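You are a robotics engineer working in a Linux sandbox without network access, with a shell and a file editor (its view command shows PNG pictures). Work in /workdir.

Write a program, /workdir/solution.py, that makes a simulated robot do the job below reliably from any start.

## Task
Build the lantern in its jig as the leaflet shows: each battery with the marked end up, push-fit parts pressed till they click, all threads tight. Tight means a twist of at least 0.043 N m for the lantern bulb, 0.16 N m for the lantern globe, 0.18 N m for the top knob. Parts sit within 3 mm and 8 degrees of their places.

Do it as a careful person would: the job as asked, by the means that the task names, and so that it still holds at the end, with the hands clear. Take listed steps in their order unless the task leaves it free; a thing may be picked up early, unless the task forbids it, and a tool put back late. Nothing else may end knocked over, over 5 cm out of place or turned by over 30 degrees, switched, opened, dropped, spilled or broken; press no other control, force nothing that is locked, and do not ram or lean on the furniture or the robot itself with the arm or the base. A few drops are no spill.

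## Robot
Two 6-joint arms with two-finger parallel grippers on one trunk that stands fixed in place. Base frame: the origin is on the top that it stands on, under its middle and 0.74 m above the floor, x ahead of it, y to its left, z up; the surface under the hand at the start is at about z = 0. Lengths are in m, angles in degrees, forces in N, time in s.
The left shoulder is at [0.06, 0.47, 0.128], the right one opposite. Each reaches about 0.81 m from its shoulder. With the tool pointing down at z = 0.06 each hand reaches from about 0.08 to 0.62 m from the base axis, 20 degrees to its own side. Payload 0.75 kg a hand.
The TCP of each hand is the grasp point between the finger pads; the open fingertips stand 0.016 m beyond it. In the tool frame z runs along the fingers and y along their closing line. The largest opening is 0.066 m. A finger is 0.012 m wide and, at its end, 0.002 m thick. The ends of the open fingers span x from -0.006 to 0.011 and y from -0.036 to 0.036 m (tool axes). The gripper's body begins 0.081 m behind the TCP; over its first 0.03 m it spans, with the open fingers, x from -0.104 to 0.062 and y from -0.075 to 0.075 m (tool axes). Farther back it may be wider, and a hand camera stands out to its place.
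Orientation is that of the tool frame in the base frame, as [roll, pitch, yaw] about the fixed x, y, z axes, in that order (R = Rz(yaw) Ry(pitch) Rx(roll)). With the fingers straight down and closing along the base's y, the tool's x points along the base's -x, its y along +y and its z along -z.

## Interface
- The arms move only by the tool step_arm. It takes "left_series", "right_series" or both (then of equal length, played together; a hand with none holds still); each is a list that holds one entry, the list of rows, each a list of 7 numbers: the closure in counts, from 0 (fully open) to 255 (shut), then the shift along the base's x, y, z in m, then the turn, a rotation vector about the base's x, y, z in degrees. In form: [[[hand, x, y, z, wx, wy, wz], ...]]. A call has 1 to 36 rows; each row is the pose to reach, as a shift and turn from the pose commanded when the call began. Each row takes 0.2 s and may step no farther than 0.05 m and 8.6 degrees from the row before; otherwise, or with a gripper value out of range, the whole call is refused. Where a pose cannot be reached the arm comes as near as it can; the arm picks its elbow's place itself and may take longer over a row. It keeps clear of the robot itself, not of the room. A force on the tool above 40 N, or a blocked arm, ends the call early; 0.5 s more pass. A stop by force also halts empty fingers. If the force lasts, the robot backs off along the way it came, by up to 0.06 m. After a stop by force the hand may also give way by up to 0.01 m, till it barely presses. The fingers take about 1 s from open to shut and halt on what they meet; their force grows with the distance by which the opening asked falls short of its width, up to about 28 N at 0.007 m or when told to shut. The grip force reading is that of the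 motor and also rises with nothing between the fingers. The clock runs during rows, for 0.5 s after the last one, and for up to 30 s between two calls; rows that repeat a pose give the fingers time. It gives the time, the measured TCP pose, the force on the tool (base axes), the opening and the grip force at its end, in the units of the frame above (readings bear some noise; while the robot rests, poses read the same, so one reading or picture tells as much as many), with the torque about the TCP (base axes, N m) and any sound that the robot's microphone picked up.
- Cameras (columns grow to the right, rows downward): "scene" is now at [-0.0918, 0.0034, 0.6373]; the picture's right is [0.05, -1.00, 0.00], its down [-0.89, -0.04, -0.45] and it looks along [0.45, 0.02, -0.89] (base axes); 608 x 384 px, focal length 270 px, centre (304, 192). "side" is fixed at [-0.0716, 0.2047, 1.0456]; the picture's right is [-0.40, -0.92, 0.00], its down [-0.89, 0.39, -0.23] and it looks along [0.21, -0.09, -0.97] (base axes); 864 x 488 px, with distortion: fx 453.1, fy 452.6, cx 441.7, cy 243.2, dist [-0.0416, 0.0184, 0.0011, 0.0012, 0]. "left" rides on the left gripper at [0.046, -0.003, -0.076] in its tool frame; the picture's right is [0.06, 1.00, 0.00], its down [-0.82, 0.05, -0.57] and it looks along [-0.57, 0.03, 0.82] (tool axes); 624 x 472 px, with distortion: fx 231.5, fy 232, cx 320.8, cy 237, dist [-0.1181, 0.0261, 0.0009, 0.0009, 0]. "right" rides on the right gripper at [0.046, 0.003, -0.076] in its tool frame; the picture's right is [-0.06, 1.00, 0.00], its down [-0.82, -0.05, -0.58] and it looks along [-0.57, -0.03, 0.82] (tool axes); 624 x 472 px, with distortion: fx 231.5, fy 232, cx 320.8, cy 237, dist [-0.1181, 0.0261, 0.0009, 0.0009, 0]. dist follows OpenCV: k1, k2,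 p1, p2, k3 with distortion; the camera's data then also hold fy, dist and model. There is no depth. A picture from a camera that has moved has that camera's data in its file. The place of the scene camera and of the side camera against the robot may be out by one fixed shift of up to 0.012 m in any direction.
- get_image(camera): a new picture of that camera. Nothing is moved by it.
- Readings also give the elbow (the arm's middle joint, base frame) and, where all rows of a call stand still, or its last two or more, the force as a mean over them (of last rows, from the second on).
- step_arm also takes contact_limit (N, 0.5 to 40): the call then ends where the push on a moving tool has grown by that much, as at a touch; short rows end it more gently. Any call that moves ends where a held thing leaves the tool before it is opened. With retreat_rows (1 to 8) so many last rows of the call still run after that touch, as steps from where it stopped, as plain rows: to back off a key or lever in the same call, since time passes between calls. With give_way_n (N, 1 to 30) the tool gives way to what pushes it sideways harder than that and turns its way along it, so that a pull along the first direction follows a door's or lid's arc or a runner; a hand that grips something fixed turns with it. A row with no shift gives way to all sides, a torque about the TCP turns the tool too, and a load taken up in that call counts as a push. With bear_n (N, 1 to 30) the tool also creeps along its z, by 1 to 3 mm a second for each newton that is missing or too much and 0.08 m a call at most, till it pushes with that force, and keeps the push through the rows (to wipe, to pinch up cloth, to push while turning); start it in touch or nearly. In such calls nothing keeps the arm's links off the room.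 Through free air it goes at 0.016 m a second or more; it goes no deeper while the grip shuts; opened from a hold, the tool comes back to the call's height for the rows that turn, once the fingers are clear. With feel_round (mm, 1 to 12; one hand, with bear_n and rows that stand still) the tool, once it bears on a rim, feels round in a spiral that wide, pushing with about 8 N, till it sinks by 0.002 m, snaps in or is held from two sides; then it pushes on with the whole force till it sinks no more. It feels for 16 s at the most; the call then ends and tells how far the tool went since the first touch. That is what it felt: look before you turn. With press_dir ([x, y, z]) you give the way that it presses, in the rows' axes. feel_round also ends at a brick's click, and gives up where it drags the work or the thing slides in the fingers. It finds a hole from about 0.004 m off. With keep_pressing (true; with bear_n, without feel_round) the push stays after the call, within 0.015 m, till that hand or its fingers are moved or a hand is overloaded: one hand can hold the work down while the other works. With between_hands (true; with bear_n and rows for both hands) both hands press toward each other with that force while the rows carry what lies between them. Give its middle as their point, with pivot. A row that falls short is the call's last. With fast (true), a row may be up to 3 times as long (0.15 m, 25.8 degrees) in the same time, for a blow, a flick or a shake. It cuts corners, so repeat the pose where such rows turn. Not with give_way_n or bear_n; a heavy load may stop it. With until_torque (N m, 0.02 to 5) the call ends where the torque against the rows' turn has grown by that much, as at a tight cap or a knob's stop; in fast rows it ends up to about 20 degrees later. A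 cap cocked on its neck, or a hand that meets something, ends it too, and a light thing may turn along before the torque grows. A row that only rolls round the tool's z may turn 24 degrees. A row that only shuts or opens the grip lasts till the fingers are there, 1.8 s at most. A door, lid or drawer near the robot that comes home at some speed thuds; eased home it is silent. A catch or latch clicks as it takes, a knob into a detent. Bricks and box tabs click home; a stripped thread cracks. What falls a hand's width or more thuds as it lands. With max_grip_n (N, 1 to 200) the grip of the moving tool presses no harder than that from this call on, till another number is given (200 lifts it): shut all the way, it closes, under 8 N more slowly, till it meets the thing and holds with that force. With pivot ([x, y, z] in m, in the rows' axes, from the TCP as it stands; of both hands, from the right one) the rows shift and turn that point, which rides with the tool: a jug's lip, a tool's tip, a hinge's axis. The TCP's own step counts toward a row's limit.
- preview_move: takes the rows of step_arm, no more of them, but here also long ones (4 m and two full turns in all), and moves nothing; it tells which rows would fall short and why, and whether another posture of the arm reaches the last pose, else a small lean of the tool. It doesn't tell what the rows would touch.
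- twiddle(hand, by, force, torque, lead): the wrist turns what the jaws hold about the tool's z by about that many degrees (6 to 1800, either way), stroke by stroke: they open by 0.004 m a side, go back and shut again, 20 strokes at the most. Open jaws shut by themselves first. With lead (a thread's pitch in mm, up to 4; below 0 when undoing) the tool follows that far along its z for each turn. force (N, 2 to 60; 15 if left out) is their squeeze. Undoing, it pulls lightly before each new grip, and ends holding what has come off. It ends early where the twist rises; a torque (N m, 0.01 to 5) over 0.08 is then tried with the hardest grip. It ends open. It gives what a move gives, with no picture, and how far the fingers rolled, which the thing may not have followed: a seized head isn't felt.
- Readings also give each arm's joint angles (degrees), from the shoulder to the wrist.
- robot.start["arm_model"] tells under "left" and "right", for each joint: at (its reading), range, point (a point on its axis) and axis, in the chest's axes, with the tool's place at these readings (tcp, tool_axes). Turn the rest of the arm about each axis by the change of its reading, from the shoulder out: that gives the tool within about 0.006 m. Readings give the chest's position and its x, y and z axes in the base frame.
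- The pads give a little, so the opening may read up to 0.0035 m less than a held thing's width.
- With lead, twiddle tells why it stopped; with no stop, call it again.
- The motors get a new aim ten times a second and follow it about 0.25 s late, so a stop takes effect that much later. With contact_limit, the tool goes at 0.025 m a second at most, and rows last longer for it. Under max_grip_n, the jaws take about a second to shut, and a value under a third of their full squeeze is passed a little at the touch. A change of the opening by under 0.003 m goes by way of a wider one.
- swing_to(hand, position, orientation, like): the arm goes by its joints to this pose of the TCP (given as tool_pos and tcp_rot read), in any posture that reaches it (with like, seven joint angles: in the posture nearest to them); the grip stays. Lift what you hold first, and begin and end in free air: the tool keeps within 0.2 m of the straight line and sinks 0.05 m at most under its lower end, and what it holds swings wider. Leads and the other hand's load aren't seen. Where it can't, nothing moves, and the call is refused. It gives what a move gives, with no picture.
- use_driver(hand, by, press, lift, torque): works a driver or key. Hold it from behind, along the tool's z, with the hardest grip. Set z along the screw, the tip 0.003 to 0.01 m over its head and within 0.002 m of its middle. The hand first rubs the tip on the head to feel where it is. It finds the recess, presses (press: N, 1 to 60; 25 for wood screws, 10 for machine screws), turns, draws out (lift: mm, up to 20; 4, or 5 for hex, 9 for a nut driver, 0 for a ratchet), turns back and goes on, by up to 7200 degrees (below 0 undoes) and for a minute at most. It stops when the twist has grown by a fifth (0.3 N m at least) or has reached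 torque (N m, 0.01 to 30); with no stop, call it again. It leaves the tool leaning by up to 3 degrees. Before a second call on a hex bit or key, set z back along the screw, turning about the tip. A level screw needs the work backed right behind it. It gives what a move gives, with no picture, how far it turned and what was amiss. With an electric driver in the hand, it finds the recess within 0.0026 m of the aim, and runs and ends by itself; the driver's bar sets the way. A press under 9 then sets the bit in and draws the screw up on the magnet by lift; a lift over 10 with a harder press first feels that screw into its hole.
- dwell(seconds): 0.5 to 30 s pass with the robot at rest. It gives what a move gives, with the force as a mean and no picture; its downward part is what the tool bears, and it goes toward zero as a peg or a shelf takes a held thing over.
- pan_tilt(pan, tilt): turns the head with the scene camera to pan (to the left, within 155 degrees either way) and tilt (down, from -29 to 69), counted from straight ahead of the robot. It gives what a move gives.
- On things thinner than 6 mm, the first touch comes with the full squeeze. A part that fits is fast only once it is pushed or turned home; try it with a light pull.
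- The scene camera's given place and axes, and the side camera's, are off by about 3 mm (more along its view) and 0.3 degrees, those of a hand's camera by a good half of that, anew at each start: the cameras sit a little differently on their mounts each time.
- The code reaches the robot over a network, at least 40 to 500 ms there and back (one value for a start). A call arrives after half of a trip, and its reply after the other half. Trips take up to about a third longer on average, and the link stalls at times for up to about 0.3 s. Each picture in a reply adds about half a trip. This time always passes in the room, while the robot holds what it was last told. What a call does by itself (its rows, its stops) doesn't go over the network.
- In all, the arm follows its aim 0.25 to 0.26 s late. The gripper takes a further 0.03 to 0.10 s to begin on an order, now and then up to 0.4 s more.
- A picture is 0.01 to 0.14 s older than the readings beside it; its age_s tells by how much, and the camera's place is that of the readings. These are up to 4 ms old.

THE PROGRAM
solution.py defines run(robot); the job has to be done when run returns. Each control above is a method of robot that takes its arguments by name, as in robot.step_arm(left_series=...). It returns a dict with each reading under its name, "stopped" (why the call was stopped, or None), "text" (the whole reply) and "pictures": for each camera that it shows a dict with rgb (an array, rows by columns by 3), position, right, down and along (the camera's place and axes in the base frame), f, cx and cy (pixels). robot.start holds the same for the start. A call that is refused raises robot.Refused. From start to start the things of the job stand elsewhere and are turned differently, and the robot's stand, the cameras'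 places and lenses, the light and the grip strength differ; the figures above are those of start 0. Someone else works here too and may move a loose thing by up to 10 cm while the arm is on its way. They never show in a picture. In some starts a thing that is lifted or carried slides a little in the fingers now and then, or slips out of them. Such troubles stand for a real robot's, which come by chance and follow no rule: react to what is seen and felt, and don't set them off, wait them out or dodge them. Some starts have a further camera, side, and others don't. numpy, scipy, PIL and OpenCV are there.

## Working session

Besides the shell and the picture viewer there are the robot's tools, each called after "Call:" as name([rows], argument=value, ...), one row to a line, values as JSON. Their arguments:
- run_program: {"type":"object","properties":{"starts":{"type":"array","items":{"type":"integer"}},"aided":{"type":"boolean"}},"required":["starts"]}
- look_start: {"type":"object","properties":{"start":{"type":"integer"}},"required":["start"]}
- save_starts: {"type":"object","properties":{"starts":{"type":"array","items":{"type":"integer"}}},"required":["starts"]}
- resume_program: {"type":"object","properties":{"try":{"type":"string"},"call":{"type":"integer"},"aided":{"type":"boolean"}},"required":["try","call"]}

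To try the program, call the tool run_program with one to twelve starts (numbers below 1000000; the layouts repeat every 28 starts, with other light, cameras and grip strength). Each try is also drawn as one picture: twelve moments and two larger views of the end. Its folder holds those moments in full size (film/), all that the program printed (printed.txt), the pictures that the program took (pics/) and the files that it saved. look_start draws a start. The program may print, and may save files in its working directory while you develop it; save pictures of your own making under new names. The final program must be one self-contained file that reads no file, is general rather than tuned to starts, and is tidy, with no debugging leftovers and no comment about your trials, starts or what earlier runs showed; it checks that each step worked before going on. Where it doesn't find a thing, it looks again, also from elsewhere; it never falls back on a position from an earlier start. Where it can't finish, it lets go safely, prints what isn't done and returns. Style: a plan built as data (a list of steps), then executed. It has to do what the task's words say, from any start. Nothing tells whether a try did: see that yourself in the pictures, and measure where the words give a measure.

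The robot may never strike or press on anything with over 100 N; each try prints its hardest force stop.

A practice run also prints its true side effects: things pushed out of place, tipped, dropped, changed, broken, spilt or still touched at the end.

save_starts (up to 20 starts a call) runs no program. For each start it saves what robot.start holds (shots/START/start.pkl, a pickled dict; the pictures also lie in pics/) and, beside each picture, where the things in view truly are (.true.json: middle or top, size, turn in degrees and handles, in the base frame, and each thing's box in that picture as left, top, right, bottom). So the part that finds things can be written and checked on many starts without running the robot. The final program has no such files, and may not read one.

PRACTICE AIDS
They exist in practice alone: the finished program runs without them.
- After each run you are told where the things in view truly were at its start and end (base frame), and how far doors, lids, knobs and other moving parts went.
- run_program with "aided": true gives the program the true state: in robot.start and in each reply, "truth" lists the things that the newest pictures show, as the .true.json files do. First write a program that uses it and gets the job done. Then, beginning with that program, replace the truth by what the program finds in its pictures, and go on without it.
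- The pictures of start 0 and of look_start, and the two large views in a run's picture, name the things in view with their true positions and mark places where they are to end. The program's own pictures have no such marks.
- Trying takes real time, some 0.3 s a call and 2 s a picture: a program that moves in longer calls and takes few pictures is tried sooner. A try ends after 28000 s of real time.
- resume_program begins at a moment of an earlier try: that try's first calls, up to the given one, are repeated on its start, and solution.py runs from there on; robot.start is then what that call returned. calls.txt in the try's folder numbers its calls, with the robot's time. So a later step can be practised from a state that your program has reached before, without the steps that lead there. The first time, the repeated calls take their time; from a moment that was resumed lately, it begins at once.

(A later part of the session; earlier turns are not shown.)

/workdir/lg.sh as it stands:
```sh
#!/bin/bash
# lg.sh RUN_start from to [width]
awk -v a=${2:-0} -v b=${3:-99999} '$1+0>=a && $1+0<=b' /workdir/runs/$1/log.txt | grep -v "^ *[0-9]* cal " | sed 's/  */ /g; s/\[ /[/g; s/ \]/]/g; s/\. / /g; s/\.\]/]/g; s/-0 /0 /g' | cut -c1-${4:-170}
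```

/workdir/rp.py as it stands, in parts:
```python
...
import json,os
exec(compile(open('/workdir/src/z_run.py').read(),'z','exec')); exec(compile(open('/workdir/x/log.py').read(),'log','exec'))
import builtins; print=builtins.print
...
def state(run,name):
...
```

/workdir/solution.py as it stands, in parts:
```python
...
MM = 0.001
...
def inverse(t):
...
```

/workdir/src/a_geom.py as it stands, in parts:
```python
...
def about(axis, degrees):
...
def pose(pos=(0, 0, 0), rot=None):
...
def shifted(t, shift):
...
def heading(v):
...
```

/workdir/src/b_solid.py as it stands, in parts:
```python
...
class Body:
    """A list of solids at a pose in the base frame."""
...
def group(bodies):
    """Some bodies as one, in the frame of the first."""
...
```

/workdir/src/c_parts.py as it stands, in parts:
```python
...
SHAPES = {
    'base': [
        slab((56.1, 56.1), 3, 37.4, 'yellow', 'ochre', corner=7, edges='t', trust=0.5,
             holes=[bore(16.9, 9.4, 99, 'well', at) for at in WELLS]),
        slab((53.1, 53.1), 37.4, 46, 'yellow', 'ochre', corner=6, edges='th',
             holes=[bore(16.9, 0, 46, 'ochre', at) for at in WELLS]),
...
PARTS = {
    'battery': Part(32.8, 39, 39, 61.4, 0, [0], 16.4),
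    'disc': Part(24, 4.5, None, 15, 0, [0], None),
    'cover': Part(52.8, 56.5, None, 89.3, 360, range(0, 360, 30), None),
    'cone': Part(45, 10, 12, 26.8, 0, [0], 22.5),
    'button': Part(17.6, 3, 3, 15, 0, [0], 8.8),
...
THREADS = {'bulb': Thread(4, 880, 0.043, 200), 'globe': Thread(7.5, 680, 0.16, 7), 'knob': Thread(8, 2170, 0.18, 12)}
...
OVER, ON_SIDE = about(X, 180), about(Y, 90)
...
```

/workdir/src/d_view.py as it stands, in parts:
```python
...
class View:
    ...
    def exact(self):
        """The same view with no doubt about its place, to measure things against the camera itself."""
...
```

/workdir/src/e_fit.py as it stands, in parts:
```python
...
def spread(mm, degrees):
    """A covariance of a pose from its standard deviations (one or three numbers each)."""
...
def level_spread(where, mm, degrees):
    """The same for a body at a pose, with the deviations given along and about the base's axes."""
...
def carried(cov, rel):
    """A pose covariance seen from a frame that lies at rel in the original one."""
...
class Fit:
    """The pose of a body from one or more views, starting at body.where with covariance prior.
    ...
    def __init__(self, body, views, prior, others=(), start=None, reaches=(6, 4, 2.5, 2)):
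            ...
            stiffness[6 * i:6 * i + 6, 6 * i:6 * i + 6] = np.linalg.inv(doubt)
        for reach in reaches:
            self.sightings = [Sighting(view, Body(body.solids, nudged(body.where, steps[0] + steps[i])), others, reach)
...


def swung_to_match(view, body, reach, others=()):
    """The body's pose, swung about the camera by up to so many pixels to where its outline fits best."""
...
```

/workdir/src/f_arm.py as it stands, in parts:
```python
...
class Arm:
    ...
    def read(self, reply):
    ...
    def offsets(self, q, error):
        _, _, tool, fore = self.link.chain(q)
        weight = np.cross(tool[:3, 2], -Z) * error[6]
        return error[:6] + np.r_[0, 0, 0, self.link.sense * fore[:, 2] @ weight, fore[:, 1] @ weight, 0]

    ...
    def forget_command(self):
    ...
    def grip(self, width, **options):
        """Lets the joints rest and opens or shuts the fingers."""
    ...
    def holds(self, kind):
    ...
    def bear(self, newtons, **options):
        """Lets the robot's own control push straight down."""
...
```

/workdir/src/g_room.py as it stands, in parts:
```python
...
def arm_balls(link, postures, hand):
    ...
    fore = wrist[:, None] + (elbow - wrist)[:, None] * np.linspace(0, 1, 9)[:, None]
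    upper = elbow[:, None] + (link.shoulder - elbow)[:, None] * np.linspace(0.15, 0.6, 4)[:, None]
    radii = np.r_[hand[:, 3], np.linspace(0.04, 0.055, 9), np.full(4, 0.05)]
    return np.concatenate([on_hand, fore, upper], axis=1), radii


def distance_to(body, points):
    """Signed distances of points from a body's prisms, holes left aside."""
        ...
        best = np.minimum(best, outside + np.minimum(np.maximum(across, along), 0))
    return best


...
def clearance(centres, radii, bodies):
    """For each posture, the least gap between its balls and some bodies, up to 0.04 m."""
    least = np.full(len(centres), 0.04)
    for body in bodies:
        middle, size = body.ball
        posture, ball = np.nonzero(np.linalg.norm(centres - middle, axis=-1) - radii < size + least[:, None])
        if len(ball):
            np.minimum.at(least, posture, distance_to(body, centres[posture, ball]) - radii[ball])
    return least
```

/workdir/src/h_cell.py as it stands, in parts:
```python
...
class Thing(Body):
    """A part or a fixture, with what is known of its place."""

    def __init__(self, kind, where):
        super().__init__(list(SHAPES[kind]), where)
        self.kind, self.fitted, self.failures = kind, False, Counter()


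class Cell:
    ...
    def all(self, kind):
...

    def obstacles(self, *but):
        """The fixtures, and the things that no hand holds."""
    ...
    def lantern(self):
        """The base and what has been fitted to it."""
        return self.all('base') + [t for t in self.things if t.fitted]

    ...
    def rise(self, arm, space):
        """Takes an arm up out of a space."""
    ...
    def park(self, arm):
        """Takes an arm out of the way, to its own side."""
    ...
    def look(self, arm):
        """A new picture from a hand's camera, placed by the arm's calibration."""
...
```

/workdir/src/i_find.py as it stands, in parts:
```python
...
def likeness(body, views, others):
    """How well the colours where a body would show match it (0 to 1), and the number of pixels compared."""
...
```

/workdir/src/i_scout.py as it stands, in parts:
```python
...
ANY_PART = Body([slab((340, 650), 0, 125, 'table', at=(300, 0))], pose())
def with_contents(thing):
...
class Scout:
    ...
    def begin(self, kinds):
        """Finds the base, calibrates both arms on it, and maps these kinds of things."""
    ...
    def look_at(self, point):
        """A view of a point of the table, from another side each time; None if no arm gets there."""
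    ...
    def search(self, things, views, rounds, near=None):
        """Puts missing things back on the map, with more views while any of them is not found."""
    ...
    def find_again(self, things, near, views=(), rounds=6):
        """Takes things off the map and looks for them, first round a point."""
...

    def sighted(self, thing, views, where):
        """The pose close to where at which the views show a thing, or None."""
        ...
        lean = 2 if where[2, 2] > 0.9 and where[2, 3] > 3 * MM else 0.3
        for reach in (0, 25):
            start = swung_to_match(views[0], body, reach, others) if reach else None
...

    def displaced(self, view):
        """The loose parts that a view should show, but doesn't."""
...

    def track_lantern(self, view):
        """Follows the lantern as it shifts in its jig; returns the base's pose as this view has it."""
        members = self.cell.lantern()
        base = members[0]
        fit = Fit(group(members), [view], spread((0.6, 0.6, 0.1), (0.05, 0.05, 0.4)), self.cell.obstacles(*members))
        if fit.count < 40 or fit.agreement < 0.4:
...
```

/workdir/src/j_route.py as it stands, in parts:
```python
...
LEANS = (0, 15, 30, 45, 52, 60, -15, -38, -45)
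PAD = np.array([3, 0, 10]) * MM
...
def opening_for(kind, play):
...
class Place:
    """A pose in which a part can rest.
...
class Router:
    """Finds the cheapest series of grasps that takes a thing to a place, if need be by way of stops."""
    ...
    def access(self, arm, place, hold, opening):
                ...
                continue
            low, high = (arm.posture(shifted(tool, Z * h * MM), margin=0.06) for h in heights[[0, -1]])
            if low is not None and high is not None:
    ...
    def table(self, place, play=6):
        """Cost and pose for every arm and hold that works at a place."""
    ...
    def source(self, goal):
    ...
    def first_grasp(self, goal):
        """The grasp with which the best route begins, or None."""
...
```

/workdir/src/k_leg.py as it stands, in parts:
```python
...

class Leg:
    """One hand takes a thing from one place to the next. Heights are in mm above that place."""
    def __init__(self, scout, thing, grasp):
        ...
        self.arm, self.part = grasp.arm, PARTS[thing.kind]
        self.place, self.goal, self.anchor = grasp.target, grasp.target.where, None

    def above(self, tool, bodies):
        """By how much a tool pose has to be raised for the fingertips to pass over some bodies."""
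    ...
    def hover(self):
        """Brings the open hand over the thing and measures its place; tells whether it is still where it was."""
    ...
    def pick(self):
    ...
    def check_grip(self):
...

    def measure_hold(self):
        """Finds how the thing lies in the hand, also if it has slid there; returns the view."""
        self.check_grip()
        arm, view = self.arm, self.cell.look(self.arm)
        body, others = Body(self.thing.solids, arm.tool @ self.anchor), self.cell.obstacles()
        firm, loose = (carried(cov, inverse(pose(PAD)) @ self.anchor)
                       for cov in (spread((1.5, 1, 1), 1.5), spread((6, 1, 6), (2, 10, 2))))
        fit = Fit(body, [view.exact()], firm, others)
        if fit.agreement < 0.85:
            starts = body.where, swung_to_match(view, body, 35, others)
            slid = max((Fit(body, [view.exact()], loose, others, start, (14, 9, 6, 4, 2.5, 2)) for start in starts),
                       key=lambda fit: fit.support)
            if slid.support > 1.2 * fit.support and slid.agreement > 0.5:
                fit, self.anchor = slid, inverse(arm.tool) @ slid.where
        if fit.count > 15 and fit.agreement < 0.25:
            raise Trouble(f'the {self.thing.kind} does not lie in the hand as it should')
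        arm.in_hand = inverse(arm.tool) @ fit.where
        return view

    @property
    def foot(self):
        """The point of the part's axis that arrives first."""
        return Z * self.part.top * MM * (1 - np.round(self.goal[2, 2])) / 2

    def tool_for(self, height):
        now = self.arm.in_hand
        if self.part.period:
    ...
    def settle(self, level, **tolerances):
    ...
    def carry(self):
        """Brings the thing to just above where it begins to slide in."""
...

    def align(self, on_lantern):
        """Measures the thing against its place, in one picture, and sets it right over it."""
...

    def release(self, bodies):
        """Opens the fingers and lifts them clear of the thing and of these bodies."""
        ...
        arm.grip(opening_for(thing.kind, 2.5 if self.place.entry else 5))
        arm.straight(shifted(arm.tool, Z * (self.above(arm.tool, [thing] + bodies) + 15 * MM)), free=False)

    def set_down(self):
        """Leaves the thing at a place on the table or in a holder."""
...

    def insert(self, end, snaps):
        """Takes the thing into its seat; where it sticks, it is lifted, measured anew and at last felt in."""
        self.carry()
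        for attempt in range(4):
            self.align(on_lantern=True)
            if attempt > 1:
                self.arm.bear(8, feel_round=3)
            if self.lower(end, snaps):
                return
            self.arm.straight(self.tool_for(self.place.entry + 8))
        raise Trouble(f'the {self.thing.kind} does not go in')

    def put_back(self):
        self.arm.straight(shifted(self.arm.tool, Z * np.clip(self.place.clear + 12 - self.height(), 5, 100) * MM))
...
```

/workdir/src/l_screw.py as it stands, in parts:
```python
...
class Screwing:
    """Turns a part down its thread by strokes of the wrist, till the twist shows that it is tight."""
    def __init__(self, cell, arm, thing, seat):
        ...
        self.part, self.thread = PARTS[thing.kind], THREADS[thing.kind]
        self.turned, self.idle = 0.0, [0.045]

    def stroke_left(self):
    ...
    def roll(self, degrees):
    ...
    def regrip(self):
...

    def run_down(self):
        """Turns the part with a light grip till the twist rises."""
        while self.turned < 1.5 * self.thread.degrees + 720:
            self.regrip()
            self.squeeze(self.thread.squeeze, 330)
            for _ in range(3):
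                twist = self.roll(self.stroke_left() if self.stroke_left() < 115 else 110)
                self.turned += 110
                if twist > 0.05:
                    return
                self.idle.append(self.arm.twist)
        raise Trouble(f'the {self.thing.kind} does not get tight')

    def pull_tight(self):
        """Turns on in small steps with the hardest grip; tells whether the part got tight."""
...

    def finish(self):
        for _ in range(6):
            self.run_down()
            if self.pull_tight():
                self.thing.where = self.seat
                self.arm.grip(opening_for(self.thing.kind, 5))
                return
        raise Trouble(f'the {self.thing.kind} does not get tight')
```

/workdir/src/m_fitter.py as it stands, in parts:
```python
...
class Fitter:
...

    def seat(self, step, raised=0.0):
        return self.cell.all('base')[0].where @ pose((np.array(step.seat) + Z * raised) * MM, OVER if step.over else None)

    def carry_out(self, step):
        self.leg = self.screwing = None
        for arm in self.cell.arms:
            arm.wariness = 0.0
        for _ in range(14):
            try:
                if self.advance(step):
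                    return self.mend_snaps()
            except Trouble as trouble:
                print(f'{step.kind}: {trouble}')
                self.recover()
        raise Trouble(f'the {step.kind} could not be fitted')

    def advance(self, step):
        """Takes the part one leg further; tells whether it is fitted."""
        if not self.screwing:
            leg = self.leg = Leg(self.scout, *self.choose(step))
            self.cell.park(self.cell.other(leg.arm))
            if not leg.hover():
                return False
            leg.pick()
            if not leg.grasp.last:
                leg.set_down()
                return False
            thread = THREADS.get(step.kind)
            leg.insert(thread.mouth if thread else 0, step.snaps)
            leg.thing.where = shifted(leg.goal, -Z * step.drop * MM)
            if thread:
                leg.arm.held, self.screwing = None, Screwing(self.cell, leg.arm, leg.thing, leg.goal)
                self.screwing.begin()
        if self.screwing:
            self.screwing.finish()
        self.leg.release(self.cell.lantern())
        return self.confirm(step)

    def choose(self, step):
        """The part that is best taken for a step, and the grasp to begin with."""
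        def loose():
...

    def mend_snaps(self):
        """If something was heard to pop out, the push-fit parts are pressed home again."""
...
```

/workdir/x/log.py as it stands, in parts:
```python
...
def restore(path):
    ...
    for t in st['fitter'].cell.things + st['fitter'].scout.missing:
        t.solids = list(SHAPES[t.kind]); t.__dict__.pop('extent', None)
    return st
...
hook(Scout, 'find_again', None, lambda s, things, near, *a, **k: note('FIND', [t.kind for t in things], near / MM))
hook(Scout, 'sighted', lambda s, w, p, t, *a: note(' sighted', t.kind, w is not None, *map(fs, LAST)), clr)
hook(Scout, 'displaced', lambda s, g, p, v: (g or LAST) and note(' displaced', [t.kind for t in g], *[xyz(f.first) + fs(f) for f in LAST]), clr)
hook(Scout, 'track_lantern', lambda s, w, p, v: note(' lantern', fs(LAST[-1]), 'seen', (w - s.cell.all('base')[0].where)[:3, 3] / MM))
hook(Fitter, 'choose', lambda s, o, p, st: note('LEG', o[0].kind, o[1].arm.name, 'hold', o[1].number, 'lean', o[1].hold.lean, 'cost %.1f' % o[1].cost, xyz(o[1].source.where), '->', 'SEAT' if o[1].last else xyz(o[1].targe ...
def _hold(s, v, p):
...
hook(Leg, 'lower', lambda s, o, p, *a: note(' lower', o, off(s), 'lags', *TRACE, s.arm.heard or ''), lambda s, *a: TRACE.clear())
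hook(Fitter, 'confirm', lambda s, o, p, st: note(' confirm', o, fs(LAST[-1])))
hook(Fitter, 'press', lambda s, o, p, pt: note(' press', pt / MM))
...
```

```bash
cd /workdir; head -c 2500 smoke.py; ls shots/4 shots/4/pics; python3 - <<'E'
import json,glob
for f in glob.glob('/workdir/shots/4/pics/*scene.true.json')+glob.glob('/workdir/shots/4/*scene.true.json'):
    d=json.load(open(f)); d=d['things'] if isinstance(d,dict) else d
    print(len(d)); [print({k:v for k,v in t.items() if k not in('box','handles')}) for t in d[:3]]; print([t['name'] for t in d])
E
```

```text
"""kinematic stand-in: echoes commands, blank pictures"""
import sys,runpy,pickle,os,io,contextlib,time,numpy as np
from scipy.spatial.transform import Rotation as Ro
G=runpy.run_path('/workdir/solution.py')
class Mock:
    class Refused(Exception): pass
    def __init__(s):
        s.start=pickle.load(open('/workdir/runs/007_start0/log.pkl','rb'))['start']; s.r={k:v for k,v in s.start.items() if k not in('pictures',)}; s.n=0
        s.arm={h:G['Arm'](s,h) for h in('left','right')}
    def T(s,h): return G['pose'](s.r[h+'_tool_pos'],Ro.from_euler('xyz',s.r[h+'_tcp_rot'],degrees=True).as_matrix())
    def step_arm(s,**k):
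        s.n+=1
        for h in('left','right'):
            if h+'_series' in k:
                rows=np.array(k[h+'_series'][0]); d=np.diff(np.vstack([np.zeros(7),rows]),axis=0); R=Ro.from_rotvec(np.vstack([np.zeros(3),rows[:,4:]]),degrees=True)
                assert len(rows)<=36 and np.linalg.norm(d[:,1:4],axis=1).max()<=.05 and np.degrees((R[1:]*R[:-1].inv()).magnitude()).max()<=8.6
                t=s.T(h); t=G['pose'](t[:3,3]+rows[-1,1:4],R[-1].as_matrix()@t[:3,:3]); q=s.arm[h].link.joints(t,np.radians(np.delete(s.r[h+'_joint angles'],2)))
                s.r={**s.r,h+'_tool_pos':t[:3,3],h+'_tcp_rot':Ro.from_matrix(t[:3,:3]).as_euler('xyz',degrees=True),h+'_joint angles':np.insert(np.degrees(q),2,0),h+'_grip_width':.066*(1-rows[-1,0]/255)}
        return {**s.r,'text':'','stopped':None}
    def get_image(s,camera):
        p=dict(s.start['pictures'][camera]); p['rgb']=p['rgb']*0
        if camera in s.arm:
            w=s.T(camera)@s.arm[camera].mount; p.update(position=w[:3,3],right=w[:3,0],down=w[:3,1],along=w[:3,2])
        return {'pictures':{camera:p},'text':'','stopped':None}
    def __getattr__(s,n): return lambda **k:{**s.r,'text':'','stopped':None}
m=Mock()
if len(sys.argv)>2:
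    import glob
    st=pickle.load(open(glob.glob('/workdir/runs/%s*/state_%s.pkl'%tuple(sys.argv[1:3]))[0],'rb')); m.r={**m.r,**max((a['reply'] for a in st['arms']),key=lambda r:r['clock'])}
os.makedirs('/tmp/smoke',exist_ok=True); os.chdir('/tmp/smoke'); out=io.StringIO(); t=time.time()
try:
    with contextlib.redirect_stdout(out): G['run'](m)
finally: print('\n'.join(l for l in out.getvalue().split('\n') if l.startswith(('plan','skip','!')))); print('calls',m.n,'time %.0f'%(time.time()-t))
shots/4:
pics
start.pkl

shots/4/pics:
000_left.json
000_left.png
000_left.true.json
000_right.json
000_right.png
000_right.true.json
000_scene.json
000_scene.png
000_scene.true.json
000_side.json
000_side.png
000_side.true.json
16
{'name': 'large battery', 'centre': [0.195, 0.134, 0.031], 'size': [0.033, 0.033, 0.061], 'yaw': -16.0, 'tilt': 0, 'foot_top_z': [0.0, 0.061]}
{'name': 'large battery', 'centre': [0.192, 0.229, 0.031], 'size': [0.033, 0.033, 0.061], 'yaw': -29.0, 'tilt': 0, 'foot_top_z': [0.0, 0.061]}
{'name': 'large battery', 'centre': [0.323, 0.246, 0.031], 'size': [0.033, 0.033, 0.061], 'yaw': -49.0, 'tilt': 0, 'foot_top_z': [0.0, 0.061]}
['large battery', 'large battery', 'large battery', 'large battery', 'contact disc', 'reflector cone', 'diffuser tube', 'globe gasket', 'lantern hood', 'sealing washer', 'battery cover', 'switch button', 'lantern bulb', 'lantern globe', 'guard bar', 'guard bar']
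```

```bash
cd /workdir; sed -i 's/np.linspace(0.15, 0.6, 4)\[:, None\]/np.linspace(0.15, 0.45, 3)[:, None]/; s/np.full(4, 0.05)\]/np.full(3, 0.05)]/' src/g_room.py; head -12 geo0.py | cut -c1-200; cat > t10.py <<'E'
from rp import *
import cProfile,pstats
def go():
  for run,st in (('038_start6',9),('038_start10',7),('038_start7',2)):
    F=state(run,'step%02d'%st)
    try: t=time.time(); F.choose(PLAN[st])
    except Trouble as e: print(e)
cProfile.run('go()','/tmp/prof'); pstats.Stats('/tmp/prof').sort_stats('cumtime').print_stats(22)
E
python3 t10.py 2>&1 | cut -c1-150 | grep -v "^$"; python3 - <<'E'
import json,glob,collections
C=collections.Counter()
for s in range(28):
    names=set()
    for f in glob.glob(f'/workdir/shots/{s}/pics/*.true.json'):
        d=json.load(open(f)); d=d['things'] if isinstance(d,dict) else d
        names|={t['name'] for t in d}
    C.update(names)
print(C)
E
```

```text
import sys,pickle,copy,time
import glob
for f in sorted(glob.glob('/workdir/src/[a-y]_*.py')): exec(compile(open(f).read(),f,'exec'))
np.set_printoptions(precision=2,suppress=True,linewidth=200)
def tool_pose(r,h): return pose(r[h+'_tool_pos'],Rotation.from_euler('xyz',r[h+'_tcp_rot'],degrees=True).as_matrix())
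def fingers(w):
    out=[]
    for s in (-1,1):
        h=w*500
        out.append(Hull([(x,s*(h+y),z) for x,y,z in [(-6.5,-.3,16.5),(11.5,-.3,16.5),(-6.5,3,16.5),(11.5,3,16.5),(-22,-.3,-45),(17,-.3,-45),(-22,26,-45),(17,26,-45)]],'finger'))
    return out
def draw(view,items,scale=3,box=None,flip=True):
 384 LEG tube left hold 1 lean 15 cost 1.3 [401. -33.  -0.] t0 y-77 -> SEAT cpu 1
 339 LEG button left hold 1 lean 15 cost 2.2 [462.  79.  -0.] t0 y-129 -> SEAT cpu 2
 119 LEG battery left hold 7 lean -38 cost 5.0 [154. 216.  -0.] t0 y-72 -> [260. 369.  16.] t90 y90 cpu 15
Wed Dec 23 17:19:27 2026    /tmp/prof
         11172619 function calls (11172497 primitive calls) in 18.532 seconds
   Ordered by: cumulative time
   List reduced from 294 to 22 due to restriction <22>
   ncalls  tottime  percall  cumtime  percall filename:lineno(function)
        1    0.000    0.000   18.532   18.532 {built-in method builtins.exec}
        1    0.000    0.000   18.532   18.532 <string>:1(<module>)
        1    0.000    0.000   18.532   18.532 /workdir/t10.py:3(go)
        3    0.000    0.000   18.525    6.175 log:49(g)
        3    0.001    0.000   18.522    6.174 /workdir/src/m_fitter.py:55(choose)
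        3    0.003    0.001   18.513    6.171 /workdir/src/j_route.py:133(first_grasp)
       66    0.026    0.000   18.470    0.280 /workdir/src/j_route.py:82(table)
     2408    0.699    0.000   18.435    0.008 /workdir/src/j_route.py:54(access)
     5461    0.143    0.000    9.100    0.002 /workdir/src/h_cell.py:46(room)
    10922    1.452    0.000    6.571    0.001 /workdir/src/g_room.py:67(clearance)
    28693    0.212    0.000    5.696    0.000 /workdir/src/f_arm.py:113(posture)
    26004    0.345    0.000    4.541    0.000 /workdir/src/f_arm.py:97(offsets)
    34848    0.130    0.000    4.355    0.000 /workdir/src/j_route.py:65(<genexpr>)
    20453    1.202    0.000    2.483    0.000 /workdir/src/g_room.py:29(distance_to)
     5461    0.044    0.000    2.306    0.000 /workdir/src/h_cell.py:39(balls)
    31465    0.808    0.000    1.999    0.000 /workdir/src/f_arm.py:38(chain)
    28693    0.887    0.000    1.701    0.000 /workdir/src/f_arm.py:52(joints)
   229876    1.288    0.000    1.471    0.000 /workdir/src/f_arm.py:21(spin)
     5461    0.208    0.000    1.158    0.000 /workdir/src/g_room.py:19(arm_balls)
Counter({'globe gasket': 28, 'diffuser tube': 28, 'lantern hood': 28, 'contact disc': 28, 'switch button': 28, 'lantern globe': 28, 'guard bar': 28, 'sealing washer': 28, 'lantern bulb': 28, 'battery cover': 28, 'large battery': 28, 'reflector cone': 28})
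```

```bash
cd /workdir; cat > /tmp/ed.py <<'E'
import sys
def sub(path, old, new, count=1):
    p='/workdir/src/'+path if not path.startswith(('x/','/')) else ('/workdir/'+path if path.startswith('x/') else path)
    s=open(p).read()
    assert s.count(old)>=1, ('missing', path, old[:60])
    assert s.count(old)==count, ('count', s.count(old), path, old[:60])
    open(p,'w').write(s.replace(old,new))
def between(path, start, end, new):
    p='/workdir/src/'+path if not path.startswith('x/') else '/workdir/'+path
    s=open(p).read(); assert s.count(start)==1,(path,start,s.count(start))
    a=s.index(start); b=s.index(end,a) if end else len(s)
    open(p,'w').write(s[:a]+new+s[b:])
E
cp /tmp/ed.py ed.py; python3 - <<'E'
from ed import *
sub('f_arm.py','''        weight = np.cross(tool[:3, 2], -Z) * error[6]
        return error[:6] + np.r_[0, 0, 0, self.link.sense * fore[:, 2] @ weight, fore[:, 1] @ weight, 0]''',
'''        _, pitch, roll = np.array([-tool[1, 2], tool[0, 2], 0]) @ fore * error[6]
        return error[:6] + (0, 0, 0, self.link.sense * roll, pitch, 0)''')
between('j_route.py','            low, high = (arm.posture(shifted(tool, Z * h * MM), margin=0.06)','        return best\n','''            q = arm.posture(tool, margin=0.06)
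            if q is not None:
                choices.append((0.03 * q[5] ** 2 + 0.1 * q[3] ** 2 + 0.4 * (q[4] < 0.4), angle, where, tool))
        best = np.inf, None
        for strain, _, where, tool in sorted(choices):
            if strain > best[0] - 0.05:
                break
            postures = [arm.posture(shifted(tool, Z * height * MM), margin=0.06) for height in heights]
            if all(q is not None for q in postures):
                room = self.cell.room(arm, postures, opening, [self.thing], grasping=True) / MM
                tightness = np.maximum(1 - room / np.minimum(7 + heights / 4, 17), 0)
                risk = strain + 0.4 * (postures[-1][2] < 0.6) + 1.5 * tightness @ tightness
                if room.min() > 0.3 and risk < best[0]:
                    best = risk, where
''')
between('g_room.py','    least = np.full(len(centres), 0.04)\n','    return least','''    least = np.full(len(centres), 0.04)
    middles, sizes = map(np.array, zip(*(body.ball for body in bodies)))
    near = cdist(middles, centres.reshape(-1, 3)).reshape(len(bodies), len(centres), -1) - radii - sizes[:, None, None]
    for i in np.flatnonzero(near.min(axis=(1, 2)) < 0.04):
        posture, ball = np.nonzero(near[i] < least[:, None])
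        if len(ball):
            np.minimum.at(least, posture, distance_to(bodies[i], centres[posture, ball]) - radii[ball])
''')
E
python3 t10.py 2>&1 | cut -c1-130 | grep -v "^$" | head -24
```

```text
 384 LEG tube left hold 1 lean 15 cost 1.3 [401. -33.  -0.] t0 y-77 -> SEAT cpu 1
 339 LEG button left hold 1 lean 15 cost 2.2 [462.  79.  -0.] t0 y-129 -> SEAT cpu 2
 119 LEG battery left hold 7 lean -38 cost 5.0 [154. 216.  -0.] t0 y-72 -> [260. 369.  16.] t90 y90 cpu 8
Wed Dec 23 17:20:07 2026    /tmp/prof
         5411882 function calls (5411760 primitive calls) in 10.842 seconds
   Ordered by: cumulative time
   List reduced from 302 to 22 due to restriction <22>
   ncalls  tottime  percall  cumtime  percall filename:lineno(function)
        1    0.000    0.000   10.842   10.842 {built-in method builtins.exec}
        1    0.000    0.000   10.842   10.842 <string>:1(<module>)
        1    0.000    0.000   10.842   10.842 /workdir/t10.py:3(go)
        3    0.000    0.000   10.838    3.613 log:49(g)
        3    0.000    0.000   10.836    3.612 /workdir/src/m_fitter.py:55(choose)
        3    0.003    0.001   10.830    3.610 /workdir/src/j_route.py:132(first_grasp)
       66    0.020    0.000   10.772    0.163 /workdir/src/j_route.py:81(table)
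     2408    0.610    0.000   10.744    0.004 /workdir/src/j_route.py:54(access)
     2999    0.079    0.000    4.438    0.001 /workdir/src/h_cell.py:46(room)
    28296    0.183    0.000    3.327    0.000 /workdir/src/f_arm.py:113(posture)
     5998    0.491    0.000    3.156    0.001 /workdir/src/g_room.py:67(clearance)
    12868    0.870    0.000    1.815    0.000 /workdir/src/g_room.py:29(distance_to)
    27182    0.204    0.000    1.681    0.000 /workdir/src/f_arm.py:97(offsets)
    30181    0.669    0.000    1.665    0.000 /workdir/src/f_arm.py:38(chain)
    28296    0.786    0.000    1.495    0.000 /workdir/src/f_arm.py:52(joints)
   229452    1.111    0.000    1.266    0.000 /workdir/src/f_arm.py:21(spin)
```

```bash
cd /workdir; grep -l "left the tool" runs/0[0-3]*/printed.txt runs/0[0-3]*/log.txt 2>/dev/null | tr '\n' ' '; echo; for f in $(grep -l "left the tool" runs/0[0-2]*/printed.txt | head -4); do echo "-- $f"; grep -B5 -m1 "left the tool" $f | cut -c1-170; done; python3 - <<'E'
import re,glob
for f in sorted(glob.glob('/workdir/runs/038_start*/log.txt')):
    out=[];cur=None
    for l in open(f):
        m=re.search(r'LEG (\w+) (\w+) hold \d+ lean (-?\d+)',l)
        if m: cur=[m.group(1)+m.group(3)]; out.append(cur)
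        m=re.search(r' hold \[(.*?)\] \[(.*?)\]',l)
        if m and cur and 'bar' not in cur[0]:
            v=[float(x) for x in m.group(1).split()]; cur.append('%.0f,%.0f'%(v[0],v[2]))
    print(f[-14:-8],' '.join(c[0]+':'+'>'.join(c[1:]) for c in out if any(abs(float(x))>=3 for p in c[1:] for x in p.split(','))))
E
```

```text
runs/015_start0/printed.txt runs/020_start0/printed.txt runs/038_start5/printed.txt runs/038_start7/printed.txt runs/038_start5/log.txt runs/038_start7/log.txt 
-- runs/015_start0/printed.txt
plan battery left lean -38 cost 2.48 to [279.43  92.17  71.3 ] call 58
  over [ 2.36  0.86 -0.11] [ 0.01 -0.01 -0.63] agree 0.75 83
 at 4      miss [ 0.23  0.23 -0.38] rot [-0.11 -0.24 -0.15] F [-3.5  0.1  1.7] w 45.0
 grip      miss [-0.19  0.22 -0.1 ] rot [-0.11 -0.03 -0.18] F [-0.6  0.  -0.1] w 31.9
  in hand lifted [-0.95 -1.1   0.57] [-0.15  0.09 -0.12] agree 0.96 71 sd [0.08 0.1  0.21 0.26 0.14 1.49] w 31.9
   >> 68 stopped in row 9 (left hand): the held thing left the tool; the commanded pose is now the measured one
-- runs/020_start0/printed.txt
== state gasket call 376 clock 602.0
plan globe left lean 0 cost 1.00 to [303.27 115.77 100.85] call 376
  over [-0.21 -0.03 -0.26] [0.01 0.03 0.01] agree 1.00 98
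 at 6      miss [0.22 0.09 0.14] rot [-0.17 -0.09  0.2 ] F [-1.6  7.  -1.3] w 64.8
 grip      miss [-0.19 -0.01  0.04] rot [-0.17 -0.08  0.3 ] F [ 0.4 -1.2  0.4] w 58.3
   >> 386 stopped in row 3 (left hand): the held thing left the tool; the commanded pose is now the measured one
start1 cone0:-1,2>-1,3
tart10 
tart11 battery-38:-1,4>-1,2 bulb30:-0,4>-0,3 gasket30:0,4>0,4>0,3 globe0:1,3>1,3>0,3
start3 battery-45:-3,1>-3,0
start5 battery0:1,1>1,5 battery-38:-0,3>-0,0 battery52:-1,-0>-2,4 handle-38:6,-5>6,-5
start6 battery-38:-2,4>-11,12 battery-38:-2,4>0,-2
start7 
start8 
```

```bash
cd /workdir; python3 - <<'E'
from ed import *
between('k_leg.py','    def measure_hold(self):','    @property\n    def foot','''    def measure_hold(self):
        """Finds how the thing lies in the hand, also if it has sunk or swung there; returns the view."""
        self.check_grip()
        arm, view = self.arm, self.cell.look(self.arm)
        solids, others, expected = self.thing.solids, self.cell.obstacles(), arm.tool @ self.anchor

        def fitted(where, cov, **options):
            prior = carried(cov, inverse(arm.tool @ pose(PAD)) @ where)
            return Fit(Body(solids, where), [view.exact()], prior, others, **options)

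        firm, loose = spread((1.5, 1, 1), 1.5), spread((6, 1, 6), (2, 10, 2))
        fit = unmoved = fitted(expected, firm)
        if fit.agreement < 0.85:
            sunk = [fitted(shifted(expected, -Z * depth * MM), firm) for depth in (4, 8, 12)]
            fit = best_fit([fit] + sunk)
        if fit.agreement < 0.5:
            starts = expected, swung_to_match(view, Body(solids, expected), 35, others)
            fit = best_fit([fit] + [fitted(expected, loose, start=start, reaches=(14, 9, 6, 4, 2.5, 2)) for start in starts])
        if fit.count > 15 and fit.agreement < 0.25:
            raise Trouble(f'the {self.thing.kind} does not lie in the hand as it should')
        arm.in_hand = inverse(arm.tool) @ fit.where
        if fit is not unmoved:
            self.anchor = arm.in_hand
        return view

''')
sub('e_fit.py','''def swung_to_match(''','''def best_fit(fits):
    """The first of some fits, unless a later one is clearly better."""
    best = fits[0]
    for fit in fits[1:]:
        if fit.support > 1.15 * best.support and fit.agreement > max(best.agreement, 0.5):
            best = fit
    return best


def swung_to_match(''')
between('k_leg.py','    def align(self, on_lantern):','    def release(self','''    def align(self, on_lantern, aside=(0, 0)):
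        """Measures the thing against its place, in one picture, and sets it over it, or so many mm aside."""
        view = self.measure_hold()
        if on_lantern:
            view.hands.append(Body(self.thing.solids, self.arm.tool @ self.arm.in_hand))
            self.goal = self.scout.track_lantern(view) @ self.seat
        self.goal = shifted(self.goal, about(Z, heading(self.arm.tool[:3, 1])) @ np.r_[aside, 0] * MM)
        lowest = self.arm.posture(self.tool_for(0), self.arm.q)
        if lowest is None or self.cell.room(self.arm, [lowest], spare=[self.thing], grasping=True)[0] < -2 * MM:
            raise Trouble(f'the {self.thing.kind} cannot be set down as it lies in the hand')
        self.settle(self.place.entry + 3, across=(0.8 if self.place.entry else 2) * MM, height=1.5 * MM)

    def lower(self, end=0.0, snaps=False):
        """Lowers the thing till it rests at that height or snaps in; tells whether it did."""
        arm = self.arm
        arm.heard.discard('snap')
        aim = height = self.height()
        while not ('snap' in arm.heard if snaps else height < end + 1.5 and aim < end - 1):
            lag = height - aim
            if lag > (7.5 if snaps else 6) or np.linalg.norm(arm.force) > 27 or height < end - 4:
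                if snaps and -4 < height < self.place.entry - 3:
                    arm.bear(12)
                return 'snap' in arm.heard if snaps else height < end + 3.5
            stride = 15 if height < self.place.entry - 2 and lag < 2.5 else 5 if lag < 1.5 else 2.5
            aim = max(aim - stride, min(aim - 2.5, end + 2))
            arm.straight(self.tool_for(aim), free=False)
            height = self.height()
        return True

''')
between('k_leg.py','    def insert(self, end, snaps):','    def put_back','''    def insert(self, end, snaps):
        """Takes the thing into its seat; where it sticks, it is lifted, measured anew and tried a little aside."""
        self.carry()
        for aside in TRIES:
            self.align(on_lantern=True, aside=aside)
            if self.lower(end, snaps):
                return
            self.arm.straight(self.tool_for(self.place.entry + 8))
        raise Trouble(f'the {self.thing.kind} does not go in')

''')
sub('k_leg.py','''        self.place, self.goal, self.anchor = grasp.target, grasp.target.where, None
''','''        self.place, self.goal, self.anchor = grasp.target, grasp.target.where, None
        self.seat = inverse(self.cell.base.where) @ self.goal
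''')
sub('k_leg.py','''class Leg:''','''# Where to try a seat, one after the other: along the fingers' closing line and across it (mm).
TRIES = (0, 0), (0, 0), (0, 1.5), (0, -1.5), (1.3, 0), (-1.3, 0), (0, 3), (0, -3)


class Leg:''')
sub('h_cell.py','''    def obstacles(self, *but):''','''    @property
    def base(self):
        return self.all('base')[0]

    def obstacles(self, *but):''')
sub('h_cell.py',"return self.all('base') + [t","return [self.base] + [t")
sub('h_cell.py','''    """A part or a fixture, with what is known of its place."""
''','''    """A part or a fixture, with what is known of its place.

    elusive: a view missed it although it was there; failures: how often each arm and hold went wrong with it.
    """
''')
sub('h_cell.py',"self.kind, self.fitted, self.failures = kind, False, Counter()","self.kind, self.fitted, self.elusive, self.failures = kind, False, False, Counter()")
between('i_scout.py','    def displaced(self, view):','    def track_lantern','''    def displaced(self, view, near):
        """The loose parts near a point that a view should show, but doesn't."""
        gone = []
        for thing in self.cell.things:
            if thing.kind in PARTS and not (thing.fitted or thing.elusive) and np.linalg.norm(thing.ball[0] - near) < 0.16:
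                others = self.cell.obstacles(thing)
                match, pixels = likeness(thing, [view], others)
                if pixels > 300 and match < 0.35:
                    gone += [thing] * bool(Fit(thing, [view], level_spread(thing.where, 1.5, 1), others).agreement < 0.4)
        return gone

    def check(self, thing, view):
        """Measures a loose thing's place; it and its neighbours are sought if they have moved. Tells if all was well."""
        where = self.sighted(thing, [view], thing.where)
        if where is not None:
            thing.where = where
        gone = [other for other in self.displaced(view, thing.ball[0]) if other is not thing]
        gone += [thing] * (where is None and not thing.elusive)
        if gone:
            middles = [other.ball[0] for other in gone]
            self.find_again(gone, middles[-1], [view], rounds=4)
            for other, middle in zip(gone, middles):
                other.elusive = np.linalg.norm(other.ball[0] - middle) < 6 * MM
                if other is not thing:
                    self.restore(other)
        return not gone

    def restore(self, thing):
        """Keeps a thing on the map that a search did not find."""
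        if thing in self.missing:
            self.missing.remove(thing)
            self.cell.things.append(thing)

''')
sub('i_scout.py','''        members = self.cell.lantern()
        base = members[0]
''','''        members, base = self.cell.lantern(), self.cell.base
''')
between('m_fitter.py','    def seat(self, step','    def mend_snaps','''    def seat(self, step, raised=0.0):
        return self.cell.base.where @ pose((np.array(step.seat) + Z * raised) * MM, OVER if step.over else None)

    def carry_out(self, step):
        self.leg = self.screwing = None
        for arm in self.cell.arms:
            arm.wariness = 0.0
        for _ in range(14):
            thing, grasp = (None, None) if self.screwing else self.choose(step)
            try:
                if grasp:
                    self.leg = Leg(self.scout, thing, grasp)
                if self.advance(step):
                    return self.mend_snaps()
            except Trouble as trouble:
                print(f'{step.kind}: {trouble}')
                self.recover()
        raise Trouble(f'the {step.kind} could not be fitted')

    def advance(self, step):
        """Takes the part one leg further; tells whether it is fitted."""
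        leg, thread = self.leg, THREADS.get(step.kind)
        if not self.screwing:
            self.cell.park(self.cell.other(leg.arm))
            if not leg.hover():
                return False
            leg.pick()
            if not leg.grasp.last:
                leg.set_down()
                return False
            leg.insert(thread.mouth if thread else 0, step.snaps)
            leg.thing.where = self.cell.base.where @ shifted(leg.seat, -Z * step.drop * MM)
            if thread:
                leg.arm.held, self.screwing = None, Screwing(self.cell, leg.arm, leg.thing, leg.goal)
                self.screwing.begin()
        if self.screwing and not self.screwing.finish():
            self.screwing = None
            raise Trouble('it does not get tight')
        leg.thing.fitted, self.screwing = bool(thread or step.snaps), None
        leg.release(self.cell.lantern())
        return leg.thing.fitted or self.confirm(step)

    def choose(self, step):
        """The part that is best taken for a step, and the grasp to begin with."""
        def loose():
            return [thing for thing in self.cell.all(step.kind) if not thing.fitted]

        upright_hold = step.kind in THREADS or step.drop
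        goal = Place(self.seat(step, step.drop), step.entry, step.clear, [0] if upright_hold else LEANS)
        for look_again in (False, True):
            if look_again:
                wanted = loose() + [t for t in self.scout.missing if step.kind in [c.kind for c in with_contents(t)]]
                self.seek(step, wanted, rounds=8)
            choices = []
            for thing in sorted(loose(), key=lambda thing: thing is not (self.leg and self.leg.thing)):
                grasp = Router(self.cell, thing).first_grasp(goal)
                choices += [(thing, grasp)] * bool(grasp)
                if grasp and self.leg:
                    break
            if choices:
                return min(choices, key=lambda choice: choice[1].cost)
        raise Trouble(f'no hand can bring the {step.kind} to its place' if loose() else f'no {step.kind} is to be seen')

    def seek(self, step, things, rounds):
        """Looks for some things on the table and, if they aren't there, for one of them in the step's seat."""
        if things:
            self.scout.find_again(things, things[0].ball[0], rounds=rounds)

    def confirm(self, step):
        """Looks whether the part sits in its seat; if it is found elsewhere, it counts as loose again."""
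        cell, thing = self.cell, self.leg.thing
        seat, views = inverse(cell.base.where) @ thing.where, [cell.look(self.leg.arm)]
        for attempt in range(3):
            if attempt:
                self.scout.looks += 1
                views += filter(None, [self.scout.look_at(thing.ball[0])])
            seen = Body(thing.solids, self.scout.track_lantern(views[-1]) @ seat)
            thing.where, prior = cell.base.where @ seat, level_spread(seen.where, (1.5, 1.5, 4), 3)
            fit = Fit(seen, [views[-1].exact()], prior, cell.obstacles(thing), reaches=(9, 6, 4, 2.5, 2))
            if fit.count >= 12 and fit.agreement > 0.45 and np.linalg.norm(fit.step[:3] / MM / (3.5, 3.5, 5)) < 1:
                thing.fitted = True
                return True
        self.scout.find_again([thing], thing.ball[0], views, rounds=3)
        if thing in self.scout.missing:
            print(f'{step.kind}: let go in its seat and not seen anywhere else')
            self.scout.restore(thing)
            thing.fitted = True
        return thing.fitted

    def recover(self):
        """After a trouble: a part still in the hand is put back, one that has left it is sought."""
        leg = self.leg
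        arm, thing, carried_off = leg.arm, leg.thing, bool(leg.arm.held)
        for _ in range(3):
            try:
                arm.forget_command()
                if arm.held:
                    arm.grip(0)
                if arm.held and arm.holds(thing.kind):
                    thing.failures[arm, leg.grasp.number] += 1
                    return leg.put_back()
                arm.held, thing.elusive = None, False
                arm.grip(max(arm.width, opening_for(thing.kind, 3) * (arm.width > 5 * MM)), max_grip_n=200)
                self.cell.rise(arm, ANY_PART)
                if carried_off:
                    self.scout.find_again([thing], arm.tool[:3, 3])
                else:
                    thing.failures[arm, leg.grasp.number] += 0.5
                return
            except Trouble as trouble:
                print(f'{thing.kind}: {trouble}')

''')
E
sed -n 1,200p src/m_fitter.py | grep -n "def " 
```

```text
14:    def __init__(self, scout):
17:    def seat(self, step, raised=0.0):
20:    def carry_out(self, step):
36:    def advance(self, step):
59:    def choose(self, step):
61:        def loose():
80:    def seek(self, step, things, rounds):
85:    def confirm(self, step):
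106:    def recover(self):
129:    def mend_snaps(self):
138:    def press(self, point):
155:    def stand_clear(self):
```

```bash
cd /workdir; python3 - <<'E'
from ed import *
between('m_fitter.py','    def __init__(self, scout):','    def mend_snaps','''    def __init__(self, scout):
        self.scout, self.cell, self.leg, self.screwing = scout, scout.cell, None, None

    def seat(self, step, raised=0.0):
        return self.cell.base.where @ pose((np.array(step.seat) + Z * raised) * MM, OVER if step.over else None)

    def carry_out(self, step):
        self.leg, searches = None, 0
        for arm in self.cell.arms:
            arm.wariness = 0.0
        for _ in range(18):
            try:
                if self.leg and self.leg.arrived:
                    if self.finish(step):
                        return self.mend_snaps()
                elif self.choose(step):
                    self.bring(step)
                elif searches < 3:
                    searches += 1
                    self.seek(step, rounds=4 * searches)
                else:
                    break
            except Trouble as trouble:
                print(f'{step.kind}: {trouble}')
                self.recover()
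        raise Trouble(f"the {step.kind} {'could not be fitted' if self.loose(step) else 'is nowhere to be seen'}")

    def loose(self, step):
        return [thing for thing in self.cell.all(step.kind) if not thing.fitted]

    def choose(self, step):
        """Plans the next leg, for the part that is best taken; tells whether there is one."""
        upright_hold = step.kind in THREADS or step.drop
        goal = Place(self.seat(step, step.drop), step.entry, step.clear, [0] if upright_hold else LEANS)
        last, legs = self.leg and self.leg.thing, []
        if last in self.scout.missing and not last.failures['lost']:
            last.failures['lost'] += 1
            return False
        for thing in sorted(self.loose(step), key=lambda thing: thing is not last):
            grasp = Router(self.cell, thing).first_grasp(goal)
            if grasp:
                legs.append(Leg(self.scout, thing, grasp))
                if thing is last:
                    break
        self.leg = min(legs, key=lambda leg: leg.grasp.cost, default=self.leg)
        return bool(legs)

    def bring(self, step):
        """Takes the part one leg further: to a stop on its way, or into its seat."""
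        leg, thread = self.leg, THREADS.get(step.kind)
        self.cell.park(self.cell.other(leg.arm))
        if not leg.hover():
            return
        leg.pick()
        if not leg.grasp.last:
            return leg.set_down()
        leg.insert(thread.mouth if thread else 0, step.snaps)
        leg.thing.where = self.cell.base.where @ shifted(leg.seat, -Z * step.drop * MM)
        leg.arm.held, leg.arrived = None, True
        if thread:
            self.screwing = Screwing(self.cell, leg.arm, leg.thing, leg.goal)
            self.screwing.begin()

    def finish(self, step):
        """Tightens a part that has arrived, and lets go; tells whether its twist, its click or a look shows it fitted."""
        leg = self.leg
        tight = step.kind in THREADS and self.screwing.finish()
        leg.release(self.cell.lantern())
        leg.thing.fitted = leg.arrived = tight if step.kind in THREADS else step.snaps or self.confirm()
        return leg.thing.fitted

    def confirm(self):
        """Looks whether the part sits in its seat, and else whether it is somewhere on the table."""
        cell, thing = self.cell, self.leg.thing
        seat, views = inverse(cell.base.where) @ thing.where, [cell.look(self.leg.arm)]
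        for attempt in range(3):
            if attempt:
                self.scout.looks += 1
                views += filter(None, [self.scout.look_at(thing.ball[0])])
            seen = Body(thing.solids, self.scout.track_lantern(views[-1]) @ seat)
            thing.where, prior = cell.base.where @ seat, level_spread(seen.where, (1.5, 1.5, 4), 3)
            fit = Fit(seen, [views[-1].exact()], prior, cell.obstacles(thing), reaches=(9, 6, 4, 2.5, 2))
            if fit.count >= 12 and fit.agreement > 0.45 and np.linalg.norm(fit.step[:3] / MM / (3.5, 3.5, 5)) < 1:
                return True
        self.scout.find_again([thing], thing.ball[0], views, rounds=3)
        if thing not in self.scout.missing:
            return False
        print(f'{thing.kind}: let go in its seat and not seen anywhere else')
        self.scout.restore(thing)
        return True

    def seek(self, step, rounds):
        """Looks for the step's part all over the table, and for one that was lost on its way also in its seat."""
        scout, leg = self.scout, self.leg
        lost = [thing for thing in scout.missing if step.kind in [t.kind for t in with_contents(thing)]]
        wanted = lost or self.loose(step)
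        if leg and leg.thing in lost and leg.grasp.last:
            raised = THREADS[step.kind].mouth if step.kind in THREADS else 2 * step.snaps
            where = self.seat(step, raised)
            view = scout.look_at(where[:3, 3])
            if view and scout.sighted(leg.thing, [view], where, reaches=[0]) is not None:
                leg.thing.where, leg.arrived = where, not raised
                return scout.restore(leg.thing)
        if wanted:
            scout.find_again(wanted, wanted[0].ball[0], rounds=rounds)

    def recover(self):
        """After a trouble: a part still in the hand is put back, one that has left it is sought."""
        leg = self.leg
        if not leg:
            return
        arm, thing, carried_off = leg.arm, leg.thing, bool(leg.arm.held)
        for _ in range(3):
            try:
                arm.forget_command()
                if arm.held:
                    arm.grip(0)
                if arm.held and arm.holds(thing.kind):
                    thing.failures[arm, leg.grasp.number] += 1
                    return leg.put_back()
                arm.held, thing.elusive = None, False
                arm.grip(max(arm.width, opening_for(thing.kind, 3) * (arm.width > 5 * MM)), max_grip_n=200)
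                self.cell.rise(arm, ANY_PART)
                if carried_off:
                    thing.where = arm.tool @ arm.in_hand
                    self.scout.find_again([thing], thing.ball[0], rounds=4)
                else:
                    thing.failures[arm, leg.grasp.number] += 0.5
                return
            except Trouble as trouble:
                print(f'{thing.kind}: {trouble}')

''')
sub('m_fitter.py','''        if last in self.scout.missing and not last.failures['lost']:
            last.failures['lost'] += 1
            return False
''','')
sub('m_fitter.py','''                elif self.choose(step):
                    self.bring(step)''','''                elif not self.lost(searches) and self.choose(step):
                    self.bring(step)''')
sub('m_fitter.py','''                elif not self.lost(searches) and self.choose(step):''','''                elif (searches or not self.leg or self.leg.thing not in self.scout.missing) and self.choose(step):''')
sub('k_leg.py',"self.place, self.goal, self.anchor = grasp.target, grasp.target.where, None","self.place, self.goal, self.anchor, self.arrived = grasp.target, grasp.target.where, None, False")
sub('k_leg.py',"arm.straight(shifted(arm.tool, Z * (self.above(arm.tool, [thing] + bodies) + 15 * MM)), free=False)","arm.straight(shifted(arm.tool, Z * max(self.above(arm.tool, [thing] + bodies) + 15 * MM, 0)), free=False)")
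sub('i_scout.py','''    def sighted(self, thing, views, where):''','''    def sighted(self, thing, views, where, reaches=(0, 25)):''')
sub('i_scout.py','for reach in (0, 25):','for reach in reaches:')
between('l_screw.py','    def run_down(self):','    def pull_tight','''    def run_down(self):
        """Turns the part with a light grip till the twist rises; tells whether it did."""
        while self.turned < 1.5 * self.thread.degrees + 720:
            self.regrip()
            self.squeeze(self.thread.squeeze, 330)
            for _ in range(3):
                twist = self.roll(self.stroke_left() if self.stroke_left() < 115 else 110)
                self.turned += 110
                if twist > 0.05:
                    return True
                self.idle.append(self.arm.twist)
        return False

''')
between('l_screw.py','    def finish(self):',None,'''    def finish(self):
        """Tells whether the part got tight; if not, its thread has not taken and it rests on the mouth."""
        while not self.tight and self.run_down():
            self.tight = self.pull_tight()
        self.thing.where = shifted(self.seat, Z * self.thread.mouth * MM * (not self.tight))
        self.arm.grip(opening_for(self.thing.kind, 5), max_grip_n=200)
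        return self.tight
''')
sub('l_screw.py','self.turned, self.idle = 0.0, [0.045]','self.turned, self.idle, self.tight = 0.0, [0.045], False')
sub('x/log.py',"hook(Fitter, 'choose', lambda s, o, p, st: note('LEG', o[0].kind, o[1].arm.name, 'hold', o[1].number, 'lean', o[1].hold.lean, 'cost %.1f' % o[1].cost, xyz(o[1].source.where), '->', 'SEAT' if o[1].last else xyz(o[1].target.where), 'cpu %.0f' % DEV['cpu']))",
"""def _leg(s, o, p, st):
    if not o: return note('NO ROUTE', [xyz(t.where) for t in s.loose(st)])
    g = s.leg.grasp; note('LEG', st.kind, g.arm.name, 'hold', g.number, 'lean', g.hold.lean, 'cost %.1f' % g.cost, xyz(g.source.where), '->', 'SEAT' if g.last else xyz(g.target.where), 'cpu %.0f' % DEV['cpu'])
hook(Fitter, 'choose', _leg)""")
sub('x/log.py',"hook(Fitter, 'confirm', lambda s, o, p, st:","hook(Fitter, 'confirm', lambda s, o, p:")
sub('x/log.py',"hook(Scout, 'displaced', lambda s, g, p, v:","hook(Scout, 'displaced', lambda s, g, p, v, n:")
sub('x/log.py',"hook(Scout, 'sighted', lambda s, w, p, t, *a:","hook(Scout, 'sighted', lambda s, w, p, t, *a, **k:")
sub('x/log.py',"""        t.solids = list(SHAPES[t.kind]); t.__dict__.pop('extent', None)""","""        t.solids = list(SHAPES[t.kind]); t.__dict__.pop('extent', None); t.__dict__.setdefault('elusive', False)
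        t.where = pose(t.where[:3, 3], Rotation.from_matrix(t.where[:3, :3]).as_matrix())""")
E
./lg.sh 038_start1 579 700 140 | grep -n "best bar\|FIND\|look_at" | head -14
```

```text
13: 612 look_at [255.7 70.9 92.2] left
20: 614 FIND ['bar'] [353.5 -3.1 6.4]
21: 618 look_at [286 -16 0] right
22: 621 look_at [409 56 0] left
23: 621 best bar None cpu 3
24: 624 look_at [550 -181 0] right
25: 626 look_at [217 -28 0] right
26: 628 look_at [421 -13 0] right
27: 628 best bar [562 -149 6] t90 y-2 cpu 8
37: 654 look_at [256.9 156.8 91.9] left
39: 656 look_at [257.7 156.3 91.7] left
41: 658 look_at [257.7 156.3 91.7] left
42: 658 FIND ['bar'] [257.7 156.3 91.7]
43: 660 look_at [190 176 0] left
```

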